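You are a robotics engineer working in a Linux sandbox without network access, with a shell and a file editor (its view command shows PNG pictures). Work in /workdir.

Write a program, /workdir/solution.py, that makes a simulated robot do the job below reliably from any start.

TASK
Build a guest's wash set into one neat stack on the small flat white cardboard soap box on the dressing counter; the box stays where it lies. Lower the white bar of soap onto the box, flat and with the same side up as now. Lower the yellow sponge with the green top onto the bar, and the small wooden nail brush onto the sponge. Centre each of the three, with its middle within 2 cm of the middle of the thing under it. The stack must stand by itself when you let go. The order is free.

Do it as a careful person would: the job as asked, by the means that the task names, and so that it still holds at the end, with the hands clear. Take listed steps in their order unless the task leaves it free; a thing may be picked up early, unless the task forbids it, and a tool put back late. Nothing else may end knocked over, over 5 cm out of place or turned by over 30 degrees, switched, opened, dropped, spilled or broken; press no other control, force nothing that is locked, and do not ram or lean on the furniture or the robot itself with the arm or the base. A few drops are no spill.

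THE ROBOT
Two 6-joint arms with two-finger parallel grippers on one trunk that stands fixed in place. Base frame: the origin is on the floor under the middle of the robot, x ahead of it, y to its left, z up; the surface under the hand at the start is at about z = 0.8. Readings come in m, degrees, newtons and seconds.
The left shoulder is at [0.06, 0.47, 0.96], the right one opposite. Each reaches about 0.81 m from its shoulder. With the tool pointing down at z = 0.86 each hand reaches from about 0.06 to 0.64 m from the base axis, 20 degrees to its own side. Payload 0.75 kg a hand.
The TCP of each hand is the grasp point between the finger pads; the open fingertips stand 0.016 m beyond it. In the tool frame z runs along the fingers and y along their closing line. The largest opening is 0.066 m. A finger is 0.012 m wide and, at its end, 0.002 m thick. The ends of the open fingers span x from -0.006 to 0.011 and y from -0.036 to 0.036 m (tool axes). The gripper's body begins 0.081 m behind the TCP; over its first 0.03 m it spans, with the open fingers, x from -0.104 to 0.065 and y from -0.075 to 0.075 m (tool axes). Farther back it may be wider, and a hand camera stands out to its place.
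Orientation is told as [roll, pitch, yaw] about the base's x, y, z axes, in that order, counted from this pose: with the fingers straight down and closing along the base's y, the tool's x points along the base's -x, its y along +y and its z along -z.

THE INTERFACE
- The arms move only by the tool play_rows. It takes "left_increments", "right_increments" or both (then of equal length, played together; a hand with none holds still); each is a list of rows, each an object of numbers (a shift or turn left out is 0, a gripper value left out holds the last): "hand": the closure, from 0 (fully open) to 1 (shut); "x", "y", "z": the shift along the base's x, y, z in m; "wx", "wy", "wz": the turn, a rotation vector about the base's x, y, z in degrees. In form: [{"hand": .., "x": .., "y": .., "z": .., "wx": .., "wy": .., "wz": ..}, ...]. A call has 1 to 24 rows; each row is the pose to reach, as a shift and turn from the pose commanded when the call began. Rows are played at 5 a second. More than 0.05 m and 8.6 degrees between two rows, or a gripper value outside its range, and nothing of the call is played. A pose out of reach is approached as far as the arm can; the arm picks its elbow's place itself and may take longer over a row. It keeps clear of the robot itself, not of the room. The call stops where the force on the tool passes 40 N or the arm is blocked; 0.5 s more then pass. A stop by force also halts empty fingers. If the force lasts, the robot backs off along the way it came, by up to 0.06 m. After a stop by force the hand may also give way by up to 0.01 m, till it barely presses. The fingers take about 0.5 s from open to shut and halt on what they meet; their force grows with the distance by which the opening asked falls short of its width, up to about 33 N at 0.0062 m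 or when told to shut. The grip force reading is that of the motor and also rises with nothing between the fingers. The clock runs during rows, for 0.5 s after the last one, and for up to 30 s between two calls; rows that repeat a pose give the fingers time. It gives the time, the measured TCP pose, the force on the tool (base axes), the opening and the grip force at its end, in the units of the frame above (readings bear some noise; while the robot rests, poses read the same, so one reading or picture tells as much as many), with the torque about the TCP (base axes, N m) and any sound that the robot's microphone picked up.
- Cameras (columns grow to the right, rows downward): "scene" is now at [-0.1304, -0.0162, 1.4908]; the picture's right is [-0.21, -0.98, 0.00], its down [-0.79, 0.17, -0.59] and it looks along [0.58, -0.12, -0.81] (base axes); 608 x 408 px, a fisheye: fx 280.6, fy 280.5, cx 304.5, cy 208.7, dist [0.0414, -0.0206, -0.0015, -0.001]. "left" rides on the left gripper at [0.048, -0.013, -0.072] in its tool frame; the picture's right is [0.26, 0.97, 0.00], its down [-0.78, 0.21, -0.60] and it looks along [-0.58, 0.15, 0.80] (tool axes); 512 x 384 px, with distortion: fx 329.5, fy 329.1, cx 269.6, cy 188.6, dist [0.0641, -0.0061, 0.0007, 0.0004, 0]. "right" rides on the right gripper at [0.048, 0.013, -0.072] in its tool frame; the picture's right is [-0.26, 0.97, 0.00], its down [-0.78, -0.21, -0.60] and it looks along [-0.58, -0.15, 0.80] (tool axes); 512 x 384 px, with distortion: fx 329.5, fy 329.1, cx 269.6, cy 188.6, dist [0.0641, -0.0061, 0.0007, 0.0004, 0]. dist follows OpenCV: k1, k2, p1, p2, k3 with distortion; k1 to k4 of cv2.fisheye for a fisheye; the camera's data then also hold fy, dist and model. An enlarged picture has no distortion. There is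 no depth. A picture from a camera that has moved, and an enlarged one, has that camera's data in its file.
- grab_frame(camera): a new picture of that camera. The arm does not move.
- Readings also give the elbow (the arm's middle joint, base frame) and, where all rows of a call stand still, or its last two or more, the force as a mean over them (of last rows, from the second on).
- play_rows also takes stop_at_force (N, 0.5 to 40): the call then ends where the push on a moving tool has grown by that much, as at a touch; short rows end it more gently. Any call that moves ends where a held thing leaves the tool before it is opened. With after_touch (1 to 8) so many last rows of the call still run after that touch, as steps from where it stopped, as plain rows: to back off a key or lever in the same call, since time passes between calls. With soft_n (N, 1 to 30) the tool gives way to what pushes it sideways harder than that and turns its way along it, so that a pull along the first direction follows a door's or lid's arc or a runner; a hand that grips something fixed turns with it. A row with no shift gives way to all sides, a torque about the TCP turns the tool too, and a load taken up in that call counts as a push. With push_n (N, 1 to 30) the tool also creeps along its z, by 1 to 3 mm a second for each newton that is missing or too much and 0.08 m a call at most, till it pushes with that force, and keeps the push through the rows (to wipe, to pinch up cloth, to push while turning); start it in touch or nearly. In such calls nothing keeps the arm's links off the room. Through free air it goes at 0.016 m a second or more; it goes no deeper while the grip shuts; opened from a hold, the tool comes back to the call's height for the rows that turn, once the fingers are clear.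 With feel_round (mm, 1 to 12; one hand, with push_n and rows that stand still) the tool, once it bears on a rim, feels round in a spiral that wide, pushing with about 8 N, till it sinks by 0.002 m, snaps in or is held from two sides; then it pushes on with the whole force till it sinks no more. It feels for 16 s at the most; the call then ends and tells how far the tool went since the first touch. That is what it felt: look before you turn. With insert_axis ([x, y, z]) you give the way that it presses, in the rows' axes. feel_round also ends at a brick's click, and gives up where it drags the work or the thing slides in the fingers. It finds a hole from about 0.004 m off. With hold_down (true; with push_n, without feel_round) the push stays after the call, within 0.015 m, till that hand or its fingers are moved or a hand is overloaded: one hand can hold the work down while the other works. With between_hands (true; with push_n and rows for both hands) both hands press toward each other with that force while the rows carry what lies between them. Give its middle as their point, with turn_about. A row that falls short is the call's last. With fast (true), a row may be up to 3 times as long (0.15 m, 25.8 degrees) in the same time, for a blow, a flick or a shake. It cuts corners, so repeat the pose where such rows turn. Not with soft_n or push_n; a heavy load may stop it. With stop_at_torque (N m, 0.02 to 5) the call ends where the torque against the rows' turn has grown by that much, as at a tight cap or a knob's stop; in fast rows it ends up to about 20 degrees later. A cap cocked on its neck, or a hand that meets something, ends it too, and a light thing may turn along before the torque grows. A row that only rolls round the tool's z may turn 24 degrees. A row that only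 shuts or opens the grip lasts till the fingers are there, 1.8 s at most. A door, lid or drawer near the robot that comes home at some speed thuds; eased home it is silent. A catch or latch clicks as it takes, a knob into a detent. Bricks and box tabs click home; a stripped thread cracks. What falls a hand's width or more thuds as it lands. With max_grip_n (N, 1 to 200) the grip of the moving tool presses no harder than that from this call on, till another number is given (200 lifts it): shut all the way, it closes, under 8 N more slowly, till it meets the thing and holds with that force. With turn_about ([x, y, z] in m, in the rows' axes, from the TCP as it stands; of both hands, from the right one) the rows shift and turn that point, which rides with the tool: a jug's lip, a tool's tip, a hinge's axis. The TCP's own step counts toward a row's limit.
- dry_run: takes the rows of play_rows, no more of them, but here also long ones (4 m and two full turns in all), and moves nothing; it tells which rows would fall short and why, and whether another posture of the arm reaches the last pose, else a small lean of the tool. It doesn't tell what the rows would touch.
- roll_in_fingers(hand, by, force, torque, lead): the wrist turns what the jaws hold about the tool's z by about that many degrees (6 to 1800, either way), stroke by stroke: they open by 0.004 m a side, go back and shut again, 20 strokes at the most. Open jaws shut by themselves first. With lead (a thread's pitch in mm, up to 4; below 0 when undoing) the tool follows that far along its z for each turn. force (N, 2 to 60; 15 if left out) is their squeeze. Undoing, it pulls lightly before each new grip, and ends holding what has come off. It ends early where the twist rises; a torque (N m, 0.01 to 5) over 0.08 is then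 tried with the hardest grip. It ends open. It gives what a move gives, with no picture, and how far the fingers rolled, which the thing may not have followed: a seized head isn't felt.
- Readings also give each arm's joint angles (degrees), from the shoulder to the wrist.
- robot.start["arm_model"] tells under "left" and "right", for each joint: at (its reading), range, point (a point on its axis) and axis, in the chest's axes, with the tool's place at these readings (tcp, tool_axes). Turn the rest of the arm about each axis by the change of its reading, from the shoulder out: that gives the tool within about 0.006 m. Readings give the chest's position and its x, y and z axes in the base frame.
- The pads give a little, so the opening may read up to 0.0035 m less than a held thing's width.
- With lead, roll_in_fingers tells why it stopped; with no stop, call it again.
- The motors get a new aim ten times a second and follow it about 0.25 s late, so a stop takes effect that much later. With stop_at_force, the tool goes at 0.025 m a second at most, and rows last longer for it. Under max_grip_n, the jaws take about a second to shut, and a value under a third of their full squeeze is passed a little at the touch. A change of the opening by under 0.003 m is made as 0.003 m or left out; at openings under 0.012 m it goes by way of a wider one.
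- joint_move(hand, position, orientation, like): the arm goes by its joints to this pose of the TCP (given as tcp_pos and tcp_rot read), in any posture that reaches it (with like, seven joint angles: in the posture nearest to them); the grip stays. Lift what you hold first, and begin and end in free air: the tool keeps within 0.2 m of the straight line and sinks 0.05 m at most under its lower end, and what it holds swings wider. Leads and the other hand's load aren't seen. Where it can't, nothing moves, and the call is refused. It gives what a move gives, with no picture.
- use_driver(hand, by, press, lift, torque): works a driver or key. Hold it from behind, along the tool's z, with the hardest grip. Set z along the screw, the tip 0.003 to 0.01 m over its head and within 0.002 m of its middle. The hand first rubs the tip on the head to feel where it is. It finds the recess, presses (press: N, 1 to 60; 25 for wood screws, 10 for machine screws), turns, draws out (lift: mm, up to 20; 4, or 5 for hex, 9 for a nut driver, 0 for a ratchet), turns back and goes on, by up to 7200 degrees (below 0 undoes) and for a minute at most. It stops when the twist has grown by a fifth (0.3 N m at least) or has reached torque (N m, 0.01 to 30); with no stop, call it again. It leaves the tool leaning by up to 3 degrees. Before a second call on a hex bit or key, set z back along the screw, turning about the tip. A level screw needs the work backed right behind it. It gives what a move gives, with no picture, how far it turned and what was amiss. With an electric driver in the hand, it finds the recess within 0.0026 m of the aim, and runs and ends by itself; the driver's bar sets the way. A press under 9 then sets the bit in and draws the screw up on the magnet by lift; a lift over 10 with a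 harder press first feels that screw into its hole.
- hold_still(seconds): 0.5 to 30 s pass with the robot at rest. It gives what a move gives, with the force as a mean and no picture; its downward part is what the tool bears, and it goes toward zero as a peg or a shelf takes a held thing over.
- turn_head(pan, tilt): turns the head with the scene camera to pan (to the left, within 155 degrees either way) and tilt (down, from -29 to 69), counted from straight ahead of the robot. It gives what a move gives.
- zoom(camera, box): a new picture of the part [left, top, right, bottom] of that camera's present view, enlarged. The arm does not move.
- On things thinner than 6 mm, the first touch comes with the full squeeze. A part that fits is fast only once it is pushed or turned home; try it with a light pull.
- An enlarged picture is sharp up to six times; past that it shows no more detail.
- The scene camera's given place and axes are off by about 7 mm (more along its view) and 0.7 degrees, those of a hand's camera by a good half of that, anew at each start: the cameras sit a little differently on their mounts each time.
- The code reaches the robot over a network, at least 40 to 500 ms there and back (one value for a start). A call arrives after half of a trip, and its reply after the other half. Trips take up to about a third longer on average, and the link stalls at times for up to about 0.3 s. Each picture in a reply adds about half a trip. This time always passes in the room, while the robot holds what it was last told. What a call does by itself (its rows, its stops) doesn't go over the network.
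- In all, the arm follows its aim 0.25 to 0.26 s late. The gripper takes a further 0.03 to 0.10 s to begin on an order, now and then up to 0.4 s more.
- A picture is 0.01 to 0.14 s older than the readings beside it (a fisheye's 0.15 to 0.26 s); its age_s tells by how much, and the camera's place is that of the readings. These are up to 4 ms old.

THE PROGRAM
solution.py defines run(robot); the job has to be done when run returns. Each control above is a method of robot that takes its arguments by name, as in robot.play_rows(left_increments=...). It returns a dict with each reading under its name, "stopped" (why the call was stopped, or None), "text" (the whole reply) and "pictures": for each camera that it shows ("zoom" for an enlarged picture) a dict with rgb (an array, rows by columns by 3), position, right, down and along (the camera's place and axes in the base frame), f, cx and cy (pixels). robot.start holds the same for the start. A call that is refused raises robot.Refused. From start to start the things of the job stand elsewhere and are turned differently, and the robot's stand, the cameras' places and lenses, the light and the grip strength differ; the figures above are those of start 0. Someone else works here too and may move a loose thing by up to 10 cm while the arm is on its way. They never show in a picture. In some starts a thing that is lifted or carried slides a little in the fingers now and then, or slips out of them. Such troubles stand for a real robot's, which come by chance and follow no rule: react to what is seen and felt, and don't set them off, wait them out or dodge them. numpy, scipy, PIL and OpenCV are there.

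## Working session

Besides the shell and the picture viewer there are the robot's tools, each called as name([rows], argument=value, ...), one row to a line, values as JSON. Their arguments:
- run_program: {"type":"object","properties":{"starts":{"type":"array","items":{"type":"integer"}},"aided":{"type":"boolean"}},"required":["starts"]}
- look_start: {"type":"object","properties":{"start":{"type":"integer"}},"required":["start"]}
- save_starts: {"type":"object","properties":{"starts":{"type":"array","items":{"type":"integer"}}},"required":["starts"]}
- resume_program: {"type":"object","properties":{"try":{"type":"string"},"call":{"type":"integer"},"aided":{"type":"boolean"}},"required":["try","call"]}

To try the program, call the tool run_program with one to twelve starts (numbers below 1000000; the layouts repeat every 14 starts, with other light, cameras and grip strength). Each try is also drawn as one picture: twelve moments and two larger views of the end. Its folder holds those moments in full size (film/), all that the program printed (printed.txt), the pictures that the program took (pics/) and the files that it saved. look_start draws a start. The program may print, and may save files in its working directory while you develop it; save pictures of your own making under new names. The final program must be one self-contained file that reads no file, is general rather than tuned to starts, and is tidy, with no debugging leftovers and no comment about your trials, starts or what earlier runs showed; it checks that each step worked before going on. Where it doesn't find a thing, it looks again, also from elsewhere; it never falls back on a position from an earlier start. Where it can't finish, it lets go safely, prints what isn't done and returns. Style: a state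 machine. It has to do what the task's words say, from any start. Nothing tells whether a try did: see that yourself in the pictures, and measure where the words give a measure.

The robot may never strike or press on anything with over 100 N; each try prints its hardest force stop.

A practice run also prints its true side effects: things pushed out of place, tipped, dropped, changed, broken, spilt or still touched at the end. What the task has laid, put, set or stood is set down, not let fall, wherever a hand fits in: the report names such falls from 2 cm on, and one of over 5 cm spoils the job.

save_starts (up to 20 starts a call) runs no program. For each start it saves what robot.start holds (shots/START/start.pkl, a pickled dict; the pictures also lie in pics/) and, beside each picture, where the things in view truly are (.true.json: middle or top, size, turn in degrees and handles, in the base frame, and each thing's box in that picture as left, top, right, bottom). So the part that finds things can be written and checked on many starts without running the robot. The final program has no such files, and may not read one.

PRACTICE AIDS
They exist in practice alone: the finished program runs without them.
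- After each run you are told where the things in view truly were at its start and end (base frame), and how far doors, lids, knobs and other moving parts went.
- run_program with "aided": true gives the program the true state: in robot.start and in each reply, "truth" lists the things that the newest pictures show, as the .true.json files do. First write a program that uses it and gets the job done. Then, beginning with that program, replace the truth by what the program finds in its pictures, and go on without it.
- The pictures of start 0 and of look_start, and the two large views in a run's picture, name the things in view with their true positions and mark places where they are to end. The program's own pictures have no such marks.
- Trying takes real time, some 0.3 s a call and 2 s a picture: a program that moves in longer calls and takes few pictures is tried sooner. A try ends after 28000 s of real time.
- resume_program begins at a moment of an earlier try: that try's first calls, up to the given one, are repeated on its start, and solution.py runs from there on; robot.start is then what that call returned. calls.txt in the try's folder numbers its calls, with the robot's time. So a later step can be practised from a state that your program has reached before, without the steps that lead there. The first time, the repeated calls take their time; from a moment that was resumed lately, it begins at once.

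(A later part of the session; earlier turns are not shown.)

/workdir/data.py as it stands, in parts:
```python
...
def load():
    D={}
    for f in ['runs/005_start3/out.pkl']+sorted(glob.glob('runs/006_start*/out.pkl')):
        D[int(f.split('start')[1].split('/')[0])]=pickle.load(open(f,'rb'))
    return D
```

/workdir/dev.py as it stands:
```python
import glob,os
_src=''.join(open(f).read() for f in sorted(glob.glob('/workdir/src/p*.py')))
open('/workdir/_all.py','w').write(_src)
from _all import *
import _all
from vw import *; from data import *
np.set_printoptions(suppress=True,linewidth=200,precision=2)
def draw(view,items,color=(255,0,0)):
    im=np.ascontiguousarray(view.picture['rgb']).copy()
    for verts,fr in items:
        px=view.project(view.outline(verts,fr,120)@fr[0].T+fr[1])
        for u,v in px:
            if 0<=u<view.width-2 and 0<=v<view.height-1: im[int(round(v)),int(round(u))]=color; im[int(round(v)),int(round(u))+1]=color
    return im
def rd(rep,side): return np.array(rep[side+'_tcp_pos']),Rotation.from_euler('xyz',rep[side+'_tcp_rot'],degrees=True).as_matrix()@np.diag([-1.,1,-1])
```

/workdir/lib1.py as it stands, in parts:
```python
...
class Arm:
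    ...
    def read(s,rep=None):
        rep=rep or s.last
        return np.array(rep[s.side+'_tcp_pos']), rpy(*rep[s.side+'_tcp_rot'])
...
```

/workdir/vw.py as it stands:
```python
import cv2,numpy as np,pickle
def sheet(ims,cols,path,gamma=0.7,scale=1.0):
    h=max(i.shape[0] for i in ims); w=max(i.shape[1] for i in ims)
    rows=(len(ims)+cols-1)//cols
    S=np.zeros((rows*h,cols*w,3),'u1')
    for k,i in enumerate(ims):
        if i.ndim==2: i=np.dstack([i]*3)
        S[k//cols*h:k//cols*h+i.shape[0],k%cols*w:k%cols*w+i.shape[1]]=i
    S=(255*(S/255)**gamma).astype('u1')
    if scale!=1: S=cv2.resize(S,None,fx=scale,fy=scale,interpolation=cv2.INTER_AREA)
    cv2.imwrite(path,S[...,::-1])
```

View /workdir/start0/pics/000_scene.png

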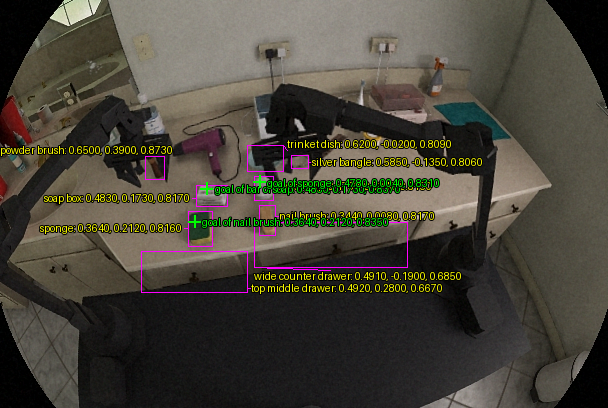

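```bash
cd /workdir && ls runs runs/006_start7 runs/006_start7/pics && cat t_shape.py && python -c "
from dev import *
D=load()
ims=[e['pic']['rgb'] for e in D[7] if e['side']]
sheet(ims,4,'v/a.png',0.9,0.7)
for k in D: print(k,{n:(c[:2].round(3).tolist(),round(y)) for n,(c,y) in D[k][0]['truth'].items()})
print(D[7][3]['read'].keys()); print(D[7][3]['pic'].keys()); print(D[7][3]['read']['text'])
"
```

```text
runs:
002_start0
003_start0
004_start0
005_start3
006_start1
006_start2
006_start23
006_start25
006_start26
006_start27
006_start4
006_start5
006_start6
006_start7

runs/006_start7:
calls.txt
film
film.png
out.pkl
pics
printed.txt
solution.py

runs/006_start7/pics:
000_left.json
000_left.png
000_right.json
000_right.png
000_scene.json
000_scene.png
007_zoom.json
007_zoom.png
008_left.json
008_left.png
010_right.json
010_right.png
015_left.json
015_left.png
017_left.json
017_left.png
019_left.json
019_left.png
032_left.json
032_left.png
034_left.json
034_left.png
036_left.json
036_left.png
046_left.json
046_left.png
048_left.json
048_left.png
050_left.json
050_left.png
057_left.json
057_left.png
059_left.json
059_left.png
061_left.json
061_left.png
065_zoom.json
065_zoom.png
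from dev import *
from scipy.optimize import least_squares
from scipy.sparse import lil_matrix
def finger(s,h,gap=0.0659):
    return np.array([[x,s*(gap/2+t),0.016] for x in (-.0014,.0085) for t in (0,.002)]+[[x,s*(gap/2+t),0.016-h] for x in (-.0014-.33*h,.0085+.22*h) for t in (.078*h,.002+.38*h)])
D=load(); items=[]
for k in D:
    off={}
    for e in D[k]:
        if e['tag']=='park':
            v=View(e['pic']); p,R=rd(e['read'],e['side'])
            x,_,sup=fit(v,{s:Shape(None,'dark',finger(s,.035)) for s in (1,-1)},lambda x:{s:(R,p+R@x) for s in (1,-1)},np.zeros(3),np.eye(3)/.004**2,(30,20,12,6,3,3))
            off[e['side']]=x; print(k,e['side'],x*1000,[round(float(s.confirmed),2) for s in sup.values()],end=' | ')
        elif e['tag']!='scene':
            p,R=rd(e['read'],e['side']); v=View(e['pic'],-R@off[e['side']]); n=e['tag']
            for s in (1,-1): v.hidden|=cv2.dilate(v.silhouette(finger(s,.068),(R,p)),np.ones((7,7)))
            c,y=e['truth'][n]; F=Spot(c[0],c[1],.8,y).frame
            def fr(x,F=F,p=p,n=n):
                Q=turn(x[3:]).T; return {n:(Q@F[0],p+Q@(F[1]-p-x[:3]))}
            info=np.diag(1/np.array([.008]*3+[4]*3)**2)
            x,_,sup=fit(v,SHAPES,fr,np.zeros(6),info,(40,30,20,12,8,5,3,3))
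            if sup[n].in_sight>.6 and sup[n].confirmed>.5: items.append([k,n,v,fr,x,e['side'],p,R])
            else: print('\nskip',k,n,sup[n])
    print()
pickle.dump([(k,n,v.picture,v.position,v.hidden,fr.__defaults__,x,s,p,R) for k,n,v,fr,x,s,p,R in items],open('items.pkl','wb'))
ims=[draw(v,[(SHAPES[n].vertices,fr(x)[n])])[:330,80:440] for k,n,v,fr,x,*_ in items if k in (3,23,26)][2::3]
sheet(ims,4,'v/a.png',0.9,1.2)
for k,n,v,fr,x,s,p,R in items:
    if k in (3,23,26,27): print(k,n,s,'t',x[:3]*1000,'w',x[3:],'w tool',x[3:]@R)
3 {'soap': ([0.497, -0.085], 0), 'box': ([0.433, 0.138], -76), 'sponge': ([0.404, 0.03], 0), 'brush': ([0.363, -0.12], 0)}
1 {'soap': ([0.402, -0.04], 0), 'box': ([0.489, 0.145], 80), 'sponge': ([0.32, 0.25], 0), 'brush': ([0.435, -0.107], 0)}
2 {'soap': ([0.404, -0.082], 0), 'box': ([0.486, 0.136], 104), 'sponge': ([0.326, 0.235], 0), 'brush': ([0.416, -0.015], 0)}
23 {'soap': ([0.486, -0.106], 0), 'box': ([0.412, 0.07], -169), 'sponge': ([0.39, 0.291], 0), 'brush': ([0.361, 0.175], 0)}
25 {'soap': ([0.399, -0.025], 0), 'box': ([0.465, 0.119], 172), 'sponge': ([0.353, 0.139], 0), 'brush': ([0.475, 0.047], 0)}
26 {'soap': ([0.415, 0.026], 0), 'box': ([0.533, 0.174], -120), 'sponge': ([0.408, 0.171], 0), 'brush': ([0.429, -0.072], 0)}
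27 {'soap': ([0.497, -0.058], 0), 'box': ([0.478, 0.134], 95), 'sponge': ([0.314, 0.242], 0), 'brush': ([0.386, -0.03], 0)}
4 {'soap': ([0.518, 0.018], 0), 'box': ([0.507, 0.116], 149), 'sponge': ([0.467, 0.239], 0), 'brush': ([0.416, -0.106], 0)}
5 {'soap': ([0.437, -0.055], 0), 'box': ([0.497, 0.147], 102), 'sponge': ([0.361, 0.099], 0), 'brush': ([0.368, 0.029], 0)}
6 {'soap': ([0.448, -0.116], 0), 'box': ([0.478, 0.097], 5), 'sponge': ([0.358, 0.15], 0), 'brush': ([0.34, -0.056], 0)}
7 {'soap': ([0.498, 0.005], 0), 'box': ([0.416, 0.115], 166), 'sponge': ([0.429, 0.208], 0), 'brush': ([0.321, 0.028], 0)}
dict_keys(['stopped', 'text', 'clock', 'left_tcp_pos', 'left_tcp_rot', 'left_ft_force', 'left_moment', 'left_gripper_width', 'left_grip_force', 'left_joint angles', 'left_elbow', 'right_tcp_pos', 'right_tcp_rot', 'right_ft_force', 'right_moment', 'right_gripper_width', 'right_grip_force', 'right_joint angles', 'right_elbow', "left joints allow a turn about the tool's z of", 'chest position', 'chest axes', 'head pan, tilt', 'truth', 'pictures'])
dict_keys(['position', 'right', 'down', 'along', 'f', 'cx', 'cy', 'fy', 'dist', 'model', 'age_s', 'rgb'])
clock: 19.2
left_tcp_pos: [0.4153, 0.1172, 0.9353]
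left_tcp_rot: [-1.0, 19.0, 166.3]
left_ft_force: [3.0, -2.3, 6.0]
left_moment: [0.23, 0.29, 0.09]
left_gripper_width: 0.066
left_grip_force: 0.0
left_joint angles: [49.5, 21.0, 0.0, 87.3, -14.1, 57.3, -138.0]
left_elbow: [0.166, 0.346, 1.2191]
right_tcp_pos: [0.3019, -0.4208, 1.0435]
right_tcp_rot: [0.8, 0.6, -0.1]
right_ft_force: [7.5, 2.1, 0.4]
right_moment: [-0.01, -0.21, -0.04]
right_gripper_width: 0.066
right_grip_force: 0.0
right_joint angles: [10.8, -20.9, 0.0, 114.4, 0.9, 87.0, 10.8]
right_elbow: [0.0099, -0.48, 1.2619]
left joints allow a turn about the tool's z of: [30.0, -310.0]
chest position: [-0.0001, 0.0001, 0.9601]
chest axes: [[1.0, 0.0, 0.0], [0.0, 1.0, 0.0], [0.0, 0.0, 1.0]]
head pan, tilt: [4.0, 48.1]
```

View /workdir/v/a.png

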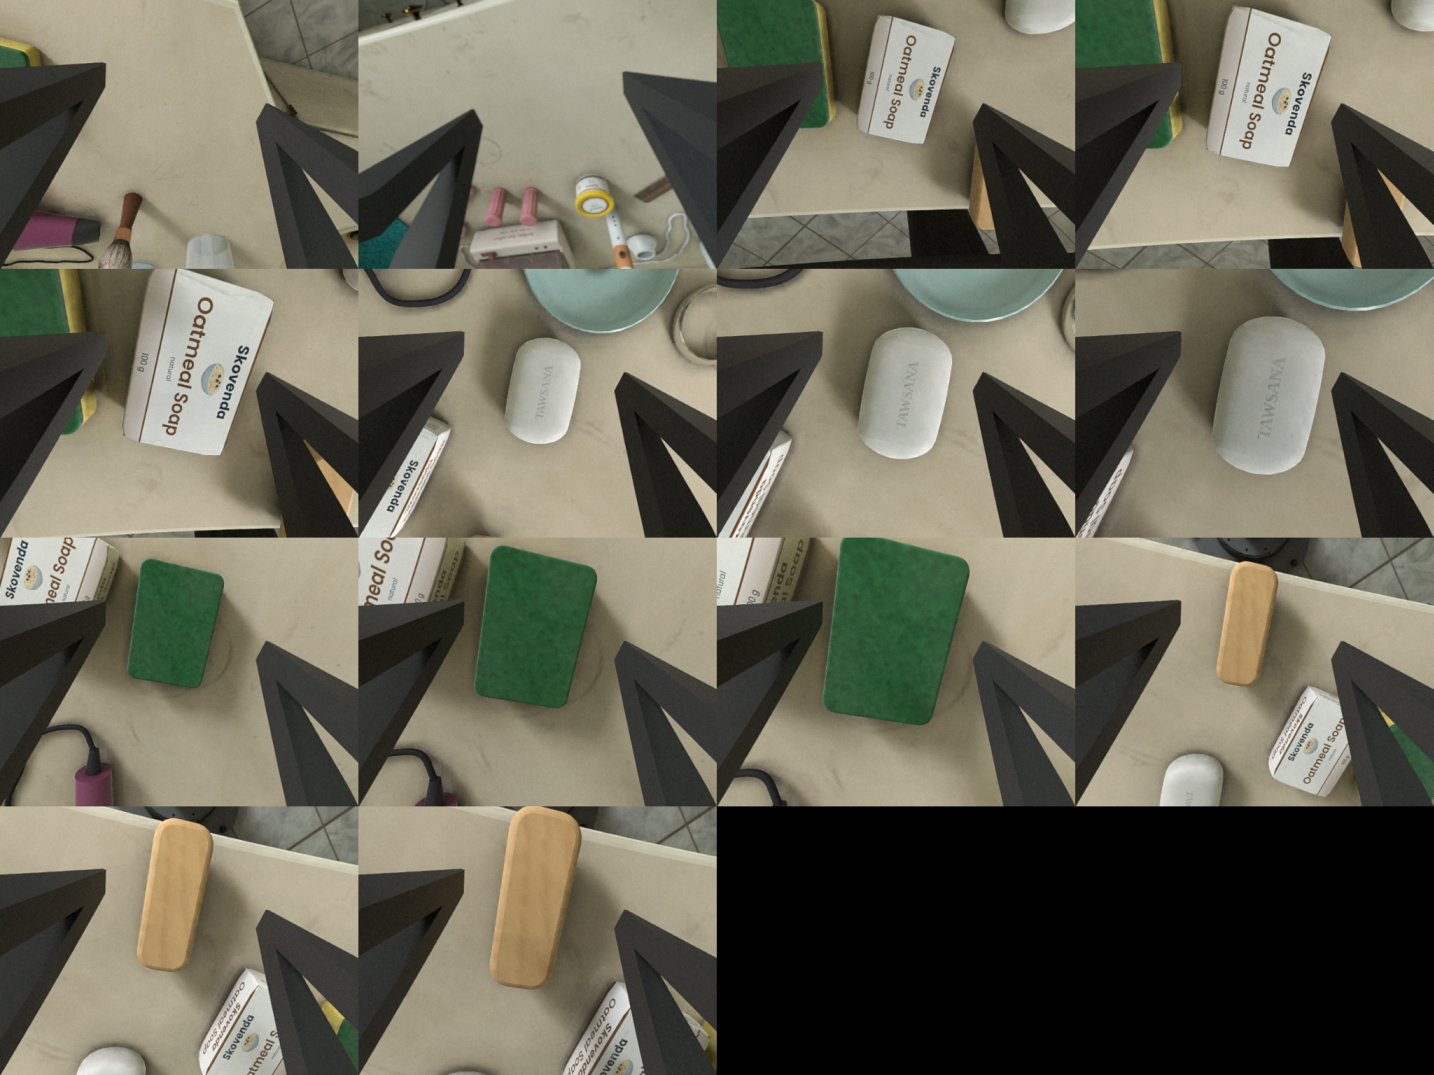

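```bash
cd /workdir && python - <<'E'
import pickle,json,glob
s=pickle.load(open('shots/3/start.pkl','rb'))
for side in ('left','right'):
    print(side,[ (j['range']) for j in s['arm_model'][side]['joints']] if isinstance(s['arm_model'][side],dict) and 'joints' in s['arm_model'][side] else s['arm_model'][side])
for i in range(20):
    s=pickle.load(open(f'shots/{i}/start.pkl','rb')); print(i,s['chest position'],s['left_tcp_pos'],s['right_tcp_pos'],s['left_tcp_rot'],s['right_tcp_rot'])
print(open(sorted(glob.glob('shots/3/pics/*scene*.true.json'))[0]).read()[:2500])
E
cat runs/002_start0/printed.txt | cut -c1-200 | head -70
```

```text
left {'at': [60.5, 17.12, 0.0, 65.1, 0.07, 98.53, 60.43], 'range': [[-175.0, 175.0], [-104.0, 70.0], [0.0, 0.0], [2.0, 178.0], [-175.0, 175.0], [-105.0, 126.0], [-175.0, 175.0]], 'point': [[0.06, 0.47, -0.048], [0.06, 0.47, 0.0], [0.06, 0.47, 0.0], [0.1315, 0.3436, 0.2692], [0.2291, 0.1712, 0.2963], [0.2779, 0.0849, 0.3098], [0.2771, 0.0861, 0.2051]], 'axis': [[0.0, 0.0, -1.0], [0.8703, 0.4925, 0.0], [0.0, 0.0, 0.0], [0.8703, 0.4925, 0.0], [-0.4879, 0.8623, -0.1354], [0.8704, 0.4923, -0.0011], [0.0075, -0.0109, 0.9999]], 'slides': [False, False, False, False, False, False, False], 'tcp': [0.2765, 0.0871, 0.1101], 'tool_axes': [[-1.0, 0.0005, 0.0067], [0.0006, 0.9999, 0.0109], [-0.0067, 0.0109, -0.9999]]}
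right {'at': [40.5, 7.1, 0.0, 81.72, 0.04, 91.92, 40.35], 'range': [[-175.0, 175.0], [-104.0, 70.0], [0.0, 0.0], [2.0, 178.0], [-175.0, 175.0], [-105.0, 126.0], [-175.0, 175.0]], 'point': [[0.06, -0.47, -0.0481], [0.06, -0.47, 0.0], [0.06, -0.47, 0.0], [0.1331, -0.4076, 0.2903], [0.2852, -0.2777, 0.2945], [0.3612, -0.2128, 0.2965], [0.3601, -0.2136, 0.1918]], 'axis': [[0.0, 0.0, 1.0], [-0.6494, 0.7604, 0.0], [0.0, 0.0, 0.0], [-0.6494, 0.7604, 0.0], [0.7602, 0.6493, 0.0206], [-0.6495, 0.7604, 0.0007], [-0.0102, -0.0079, -0.9999]], 'slides': [False, False, False, False, False, False, False], 'tcp': [0.3592, -0.2143, 0.0968], 'tool_axes': [[-1.0, -0.0018, 0.0095], [-0.0019, 1.0, -0.0078], [-0.0094, -0.0079, -0.9999]]}
0 [0.0, 0.0001, 0.96] [0.3337, 0.2529, 1.0757] [0.2828, -0.0651, 1.0442] [0.4, 0.4, -0.1] [-0.7, 0.4, 0.1]
1 [0.0001, -0.0001, 0.9601] [0.4223, 0.3174, 1.0459] [0.2777, -0.0841, 1.0518] [0.3, 0.5, -0.1] [-0.6, 0.2, 0.1]
2 [-0.0, 0.0, 0.9601] [0.3532, 0.2247, 1.0059] [0.3405, -0.0966, 0.9846] [0.3, 0.5, -0.1] [-0.6, 0.3, 0.0]
3 [0.0, -0.0, 0.9601] [0.2765, 0.0869, 1.07] [0.3592, -0.2142, 1.0567] [0.6, 0.4, 0.0] [-0.4, 0.5, 0.1]
4 [0.0001, 0.0, 0.9602] [0.386, 0.2589, 1.0661] [0.3429, -0.085, 0.9841] [0.3, 0.4, 0.0] [-0.6, 0.4, 0.0]
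5 [-0.0001, 0.0001, 0.9599] [0.3128, 0.1668, 1.0955] [0.3456, -0.0747, 0.9816] [0.6, 0.4, 0.0] [-0.7, 0.5, 0.1]
6 [-0.0002, -0.0001, 0.96] [0.3313, 0.1247, 0.9845] [0.3232, -0.1453, 1.0336] [0.6, 0.4, -0.1] [-0.4, 0.3, 0.1]
7 [-0.0001, 0.0001, 0.9601] [0.3006, 0.1879, 1.1043] [0.3443, -0.0805, 0.9845] [0.5, 0.4, 0.0] [-0.5, 0.3, 0.0]
8 [0.0, -0.0001, 0.96] [0.3991, 0.2505, 1.0399] [0.3456, -0.0774, 1.0282] [0.4, 0.6, -0.1] [-0.6, 0.5, 0.0]
9 [0.0001, -0.0, 0.9599] [0.3369, 0.2485, 1.0522] [0.3471, -0.0658, 0.9835] [0.4, 0.2, -0.1] [-0.7, 0.5, 0.1]
10 [-0.0001, 0.0002, 0.9599] [0.3071, 0.1774, 1.1062] [0.3397, -0.0981, 0.9844] [0.5, 0.3, -0.1] [-0.5, 0.4, -0.1]
11 [-0.0001, 0.0001, 0.9601] [0.3735, 0.2608, 1.076] [0.2808, -0.0742, 1.0602] [0.4, 0.5, -0.1] [-0.5, 0.4, 0.1]
12 [0.0, -0.0, 0.9601] [0.3559, 0.2203, 1.0172] [0.345, -0.0796, 1.0213] [0.5, 0.5, 0.0] [-0.7, 0.5, 0.0]
13 [-0.0001, -0.0001, 0.9601] [0.3776, 0.2774, 1.0898] [0.3435, -0.0833, 1.0114] [0.2, 0.5, -0.1] [-0.6, 0.6, 0.1]
14 [-0.0002, 0.0002, 0.9601] [0.3029, 0.1847, 1.0909] [0.3429, -0.0879, 1.01] [0.5, 0.4, -0.1] [-0.7, 0.5, 0.1]
15 [0.0002, 0.0002, 0.9601] [0.3022, 0.1851, 1.1002] [0.2806, -0.0748, 1.0586] [0.6, 0.4, -0.1] [-0.6, 0.3, 0.1]
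16 [0.0001, -0.0, 0.96] [0.3609, 0.2644, 1.0914] [0.35, -0.0517, 0.9838] [0.3, 0.5, -0.1] [-0.6, 0.4, 0.1]
17 [0.0001, 0.0, 0.9601] [0.3327, 0.1206, 0.9851] [0.3266, -0.1367, 1.0386] [0.5, 0.4, 0.0] [-0.6, 0.5, 0.1]
18 [0.0001, 0.0, 0.9599] [0.3069, 0.1774, 1.0808] [0.3449, -0.0781, 1.0352] [0.5, 0.4, 0.0] [-0.6, 0.5, 0.1]
19 [-0.0, 0.0, 0.96] [0.3021, 0.1856, 1.1107] [0.3434, -0.0849, 0.9817] [0.5, 0.4, 0.0] [-0.6, 0.5, 0.1]
{"time_s": 0.0, "things": [{"name": "bar of soap", "centre": [0.497, -0.085, 0.815], "size": [0.087, 0.057, 0.03], "yaw": 0.0, "tilt": 0, "foot_top_z": [0.8, 0.83], "box": [414, 130, 436, 157]}, {"name": "soap box", "centre": [0.433, 0.138, 0.817], "size": [0.092, 0.062, 0.034], "yaw": -76.0, "tilt": 0, "foot_top_z": [0.8, 0.834], "box": [336, 115, 370, 142]}, {"name": "sponge", "centre": [0.404, 0.03, 0.816], "corners": [[0.449, 0.0, 0.829], [0.449, 0.06, 0.803], [0.359, 0.06, 0.803], [0.359, 0.0, 0.803]], "top_z": 0.832, "box": [367, 131, 399, 167]}, {"name": "nail brush", "centre": [0.363, -0.12, 0.817], "size": [0.095, 0.036, 0.034], "yaw": 0.0, "tilt": 0, "foot_top_z": [0.8, 0.834], "box": [417, 164, 437, 196]}, {"name": "silver bangle", "centre": [0.585, -0.185, 0.806], "size": [0.07, 0.07, 0.012], "yaw": -90.0, "tilt": 0, "foot_top_z": [0.8, 0.812], "box": [446, 131, 465, 149]}, {"name": "trinket dish", "centre": [0.62, -0.07, 0.809], "size": [0.132, 0.129, 0.019], "yaw": -90.0, "tilt": 0, "foot_top_z": [0.8, 0.819], "box": [409, 102, 447, 133]}, {"name": "comb", "centre": [0.64, -0.315, 0.802], "size": [0.175, 0.04, 0.004], "yaw": -52.0, "tilt": 0, "foot_top_z": [0.8, 0.804], "box": [468, 136, 507, 156]}, {"name": "wide counter drawer", "centre": [0.491, -0.24, 0.685], "handles": [[0.259, -0.24, 0.701]], "moves": "slides", "axis": [-1.0, 0.0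, 0.0], "now": 0.0, "shut_open": [0.0, 0.41], "box": [361, 192, 512, 277]}, {"name": "lid", "centre": [0.625, -0.475, 0.848], "size": [0.072, 0.072, 0.01], "yaw": -80.0, "tilt": 0, "foot_top_z": [0.843, 0.853], "box": [522, 154, 538, 172]}, {"name": "toothbrush head", "centre": [0.714, -0.445, 0.992], "size": [0.018, 0.02, 0.08], "yaw": -90.0, "tilt": 0, "foot_top_z": [0.952, 1.032], "box": [536, 109, 551, 128]}, {"name": "cleaner start key", "centre": [0.757, -0.22, 0.902], "handles": [[0.757, -0.22, 0.903]], "moves": "slides", "axis": [0.0, 0.0, -1.0], "now": -0.0, "shut_open": [0.0, 0.002]}, {"name": "toothbrush button", "centre": [0.7, -0.445, 0.904], "handles": [[0.698, -0.445, 0.904]], "moves": "slides", "axis": [1.0, 0.0, 0.0], "now": -0.0, "shut_open": [0.0, 0.002]}, {"name": "body butter jar", "centre": [0.625, -0.475, 0.825], "size": [0.064, 0.064, 0.049], "yaw": -80.0, "tilt": 0, "foot_top_z": [0.8, 0.849], "box": [516, 158, 533, 178]}, {"name": "dryer switch", "centre": [0.652, 0.121, 0.847], "handles": [[0.652, 0.121, 0.848]], "moves": "slides", "axis": [1.0, 0.0, 0.0], "now": -0.0, "shut_open": [0.
clock: 1.2
left_tcp_pos: [0.3336, 0.253, 1.0757]
left_tcp_rot: [0.4, 0.4, -0.1]
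left_ft_force: [1.3, 0.6, 0.5]
left_moment: [0.12, 0.15, 0.01]
left_gripper_width: 0.0659
left_grip_force: 0.1
left_joint angles: [38.5, -1.5, 0.0, 88.8, 0.0, 93.3, 38.3]
left_elbow: [0.1, 0.438, 1.261]
right_tcp_pos: [0.283, -0.0648, 1.0442]
right_tcp_rot: [-0.6, 0.3, 0.1]
right_ft_force: [-2.0, -3.0, -4.0]
right_moment: [0.34, -0.07, 0.01]
right_gripper_width: 0.0659
right_grip_force: 0.0
right_joint angles: [61.2, 21.7, 0.0, 63.2, 0.0, 95.9, 61.1]
right_elbow: [0.14, -0.3248, 1.217]
chest position: [0.0, 0.0001, 0.96]
chest axes: [[1.0, 0.0, 0.0], [0.0, 1.0, 0.0], [0.0, 0.0, 1.0]]
head pan, tilt: [5.0, 48.0]
[]
 left t 3.0 cmd [0.3  0.42 1.08] err mm [ 4.7 -0.8  0.3] rot err [-0.1  0.3 -0.2] F [12.9, -4.4, 4.9] w 0.0659 None []
clock: 3.0
left_tcp_pos: [0.3047, 0.4192, 1.0803]
left_tcp_rot: [-0.1, 0.3, -0.2]
left_ft_force: [12.9, -4.4, 4.9]
left_moment: [0.03, -0.44, 0.07]
left_gripper_width: 0.0659
left_grip_force: 0.3
left_joint angles: [11.6, -20.4, 0.0, 106.9, 0.2, 93.8, 11.4]
left_elbow: [0.012, 0.4799, 1.2619]
right_tcp_pos: [0.283, -0.0648, 1.0443]
right_tcp_rot: [-0.6, 0.3, 0.1]
right_ft_force: [-1.9, -4.0, -2.5]
right_moment: [0.27, -0.07, 0.0]
right_gripper_width: 0.0659
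right_grip_force: 0.1
right_joint angles: [61.2, 21.7, 0.0, 63.1, 0.0, 95.9, 61.1]
right_elbow: [0.14, -0.3248, 1.217]
left joints allow a turn about the tool's z of: [180.0, -160.0]
chest position: [0.0, 0.0001, 0.96]
chest axes: [[1.0, 0.0, 0.0], [0.0, 1.0, 0.0], [0.0, 0.0, 1.0]]
head pan, tilt: [5.0, 48.0]
 right t 5.6 cmd [ 0.3  -0.42  1.08] err mm [5.9 0.6 6. ] rot err [ 0.7  0.5 -0.1] F [12.1, 3.4, 5.6] w 0.0659 None []
taken
2.44 times; it has an f, cx and cy of its own
{'position': array([-0.1231,  0.0073,  1.4988]), 'right': array([ 0.0875, -0.9962,  0.    ]), 'down': array([-0.7401, -0.065 , -0.6694]), 'along': array([ 0.6668,  0.0585, -0.7429]), 'f': 685.5, 'cx':
 right t 10.0 cmd [ 0.25 -0.1   1.12] err mm [ 0.7 -0.2  6.4] rot err [ 0.5 -0.3  0. ] F [-8.7, -17.0, -13.0] w 0.0659 None []
 right t 12.3 cmd [ 0.25 -0.1   1.12] err mm [0.2 4.4 2.8] rot err [ 1.1 -0.8 -1.1] F [-21.1, -18.7, -18.7] w 0.0659 None []
 right t 14.1 cmd [ 0.25 -0.1   1.12] err mm [0.4 4.6 2.9] rot err [ 1.1 -0.9 -1.2] F [-17.2, -16.2, -15.2] w 0.0 None []
 right t 18.2 cmd [ 0.25 -0.1   1.12] err mm [-1.5 -1.8  3.8] rot err [-1.2 -0.5 -0.3] F [-1.9, -14.3, -9.4] w 0.0659 None []
 right t 21.3 cmd [ 0.25 -0.1   1.12] err mm [-1.1  3.3  0.6] rot err [ 0.1 -0.2  0.4] F [0.2, 11.0, 7.5] w 0.0659 None []
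 right t 24.9 cmd [ 0.25 -0.1   1.12] err mm [-1.5 -0.3  2.9] rot err [-0.4  1.6  0.4] F [-2.6, -11.6, -7.6] w 0.0659 None []
```

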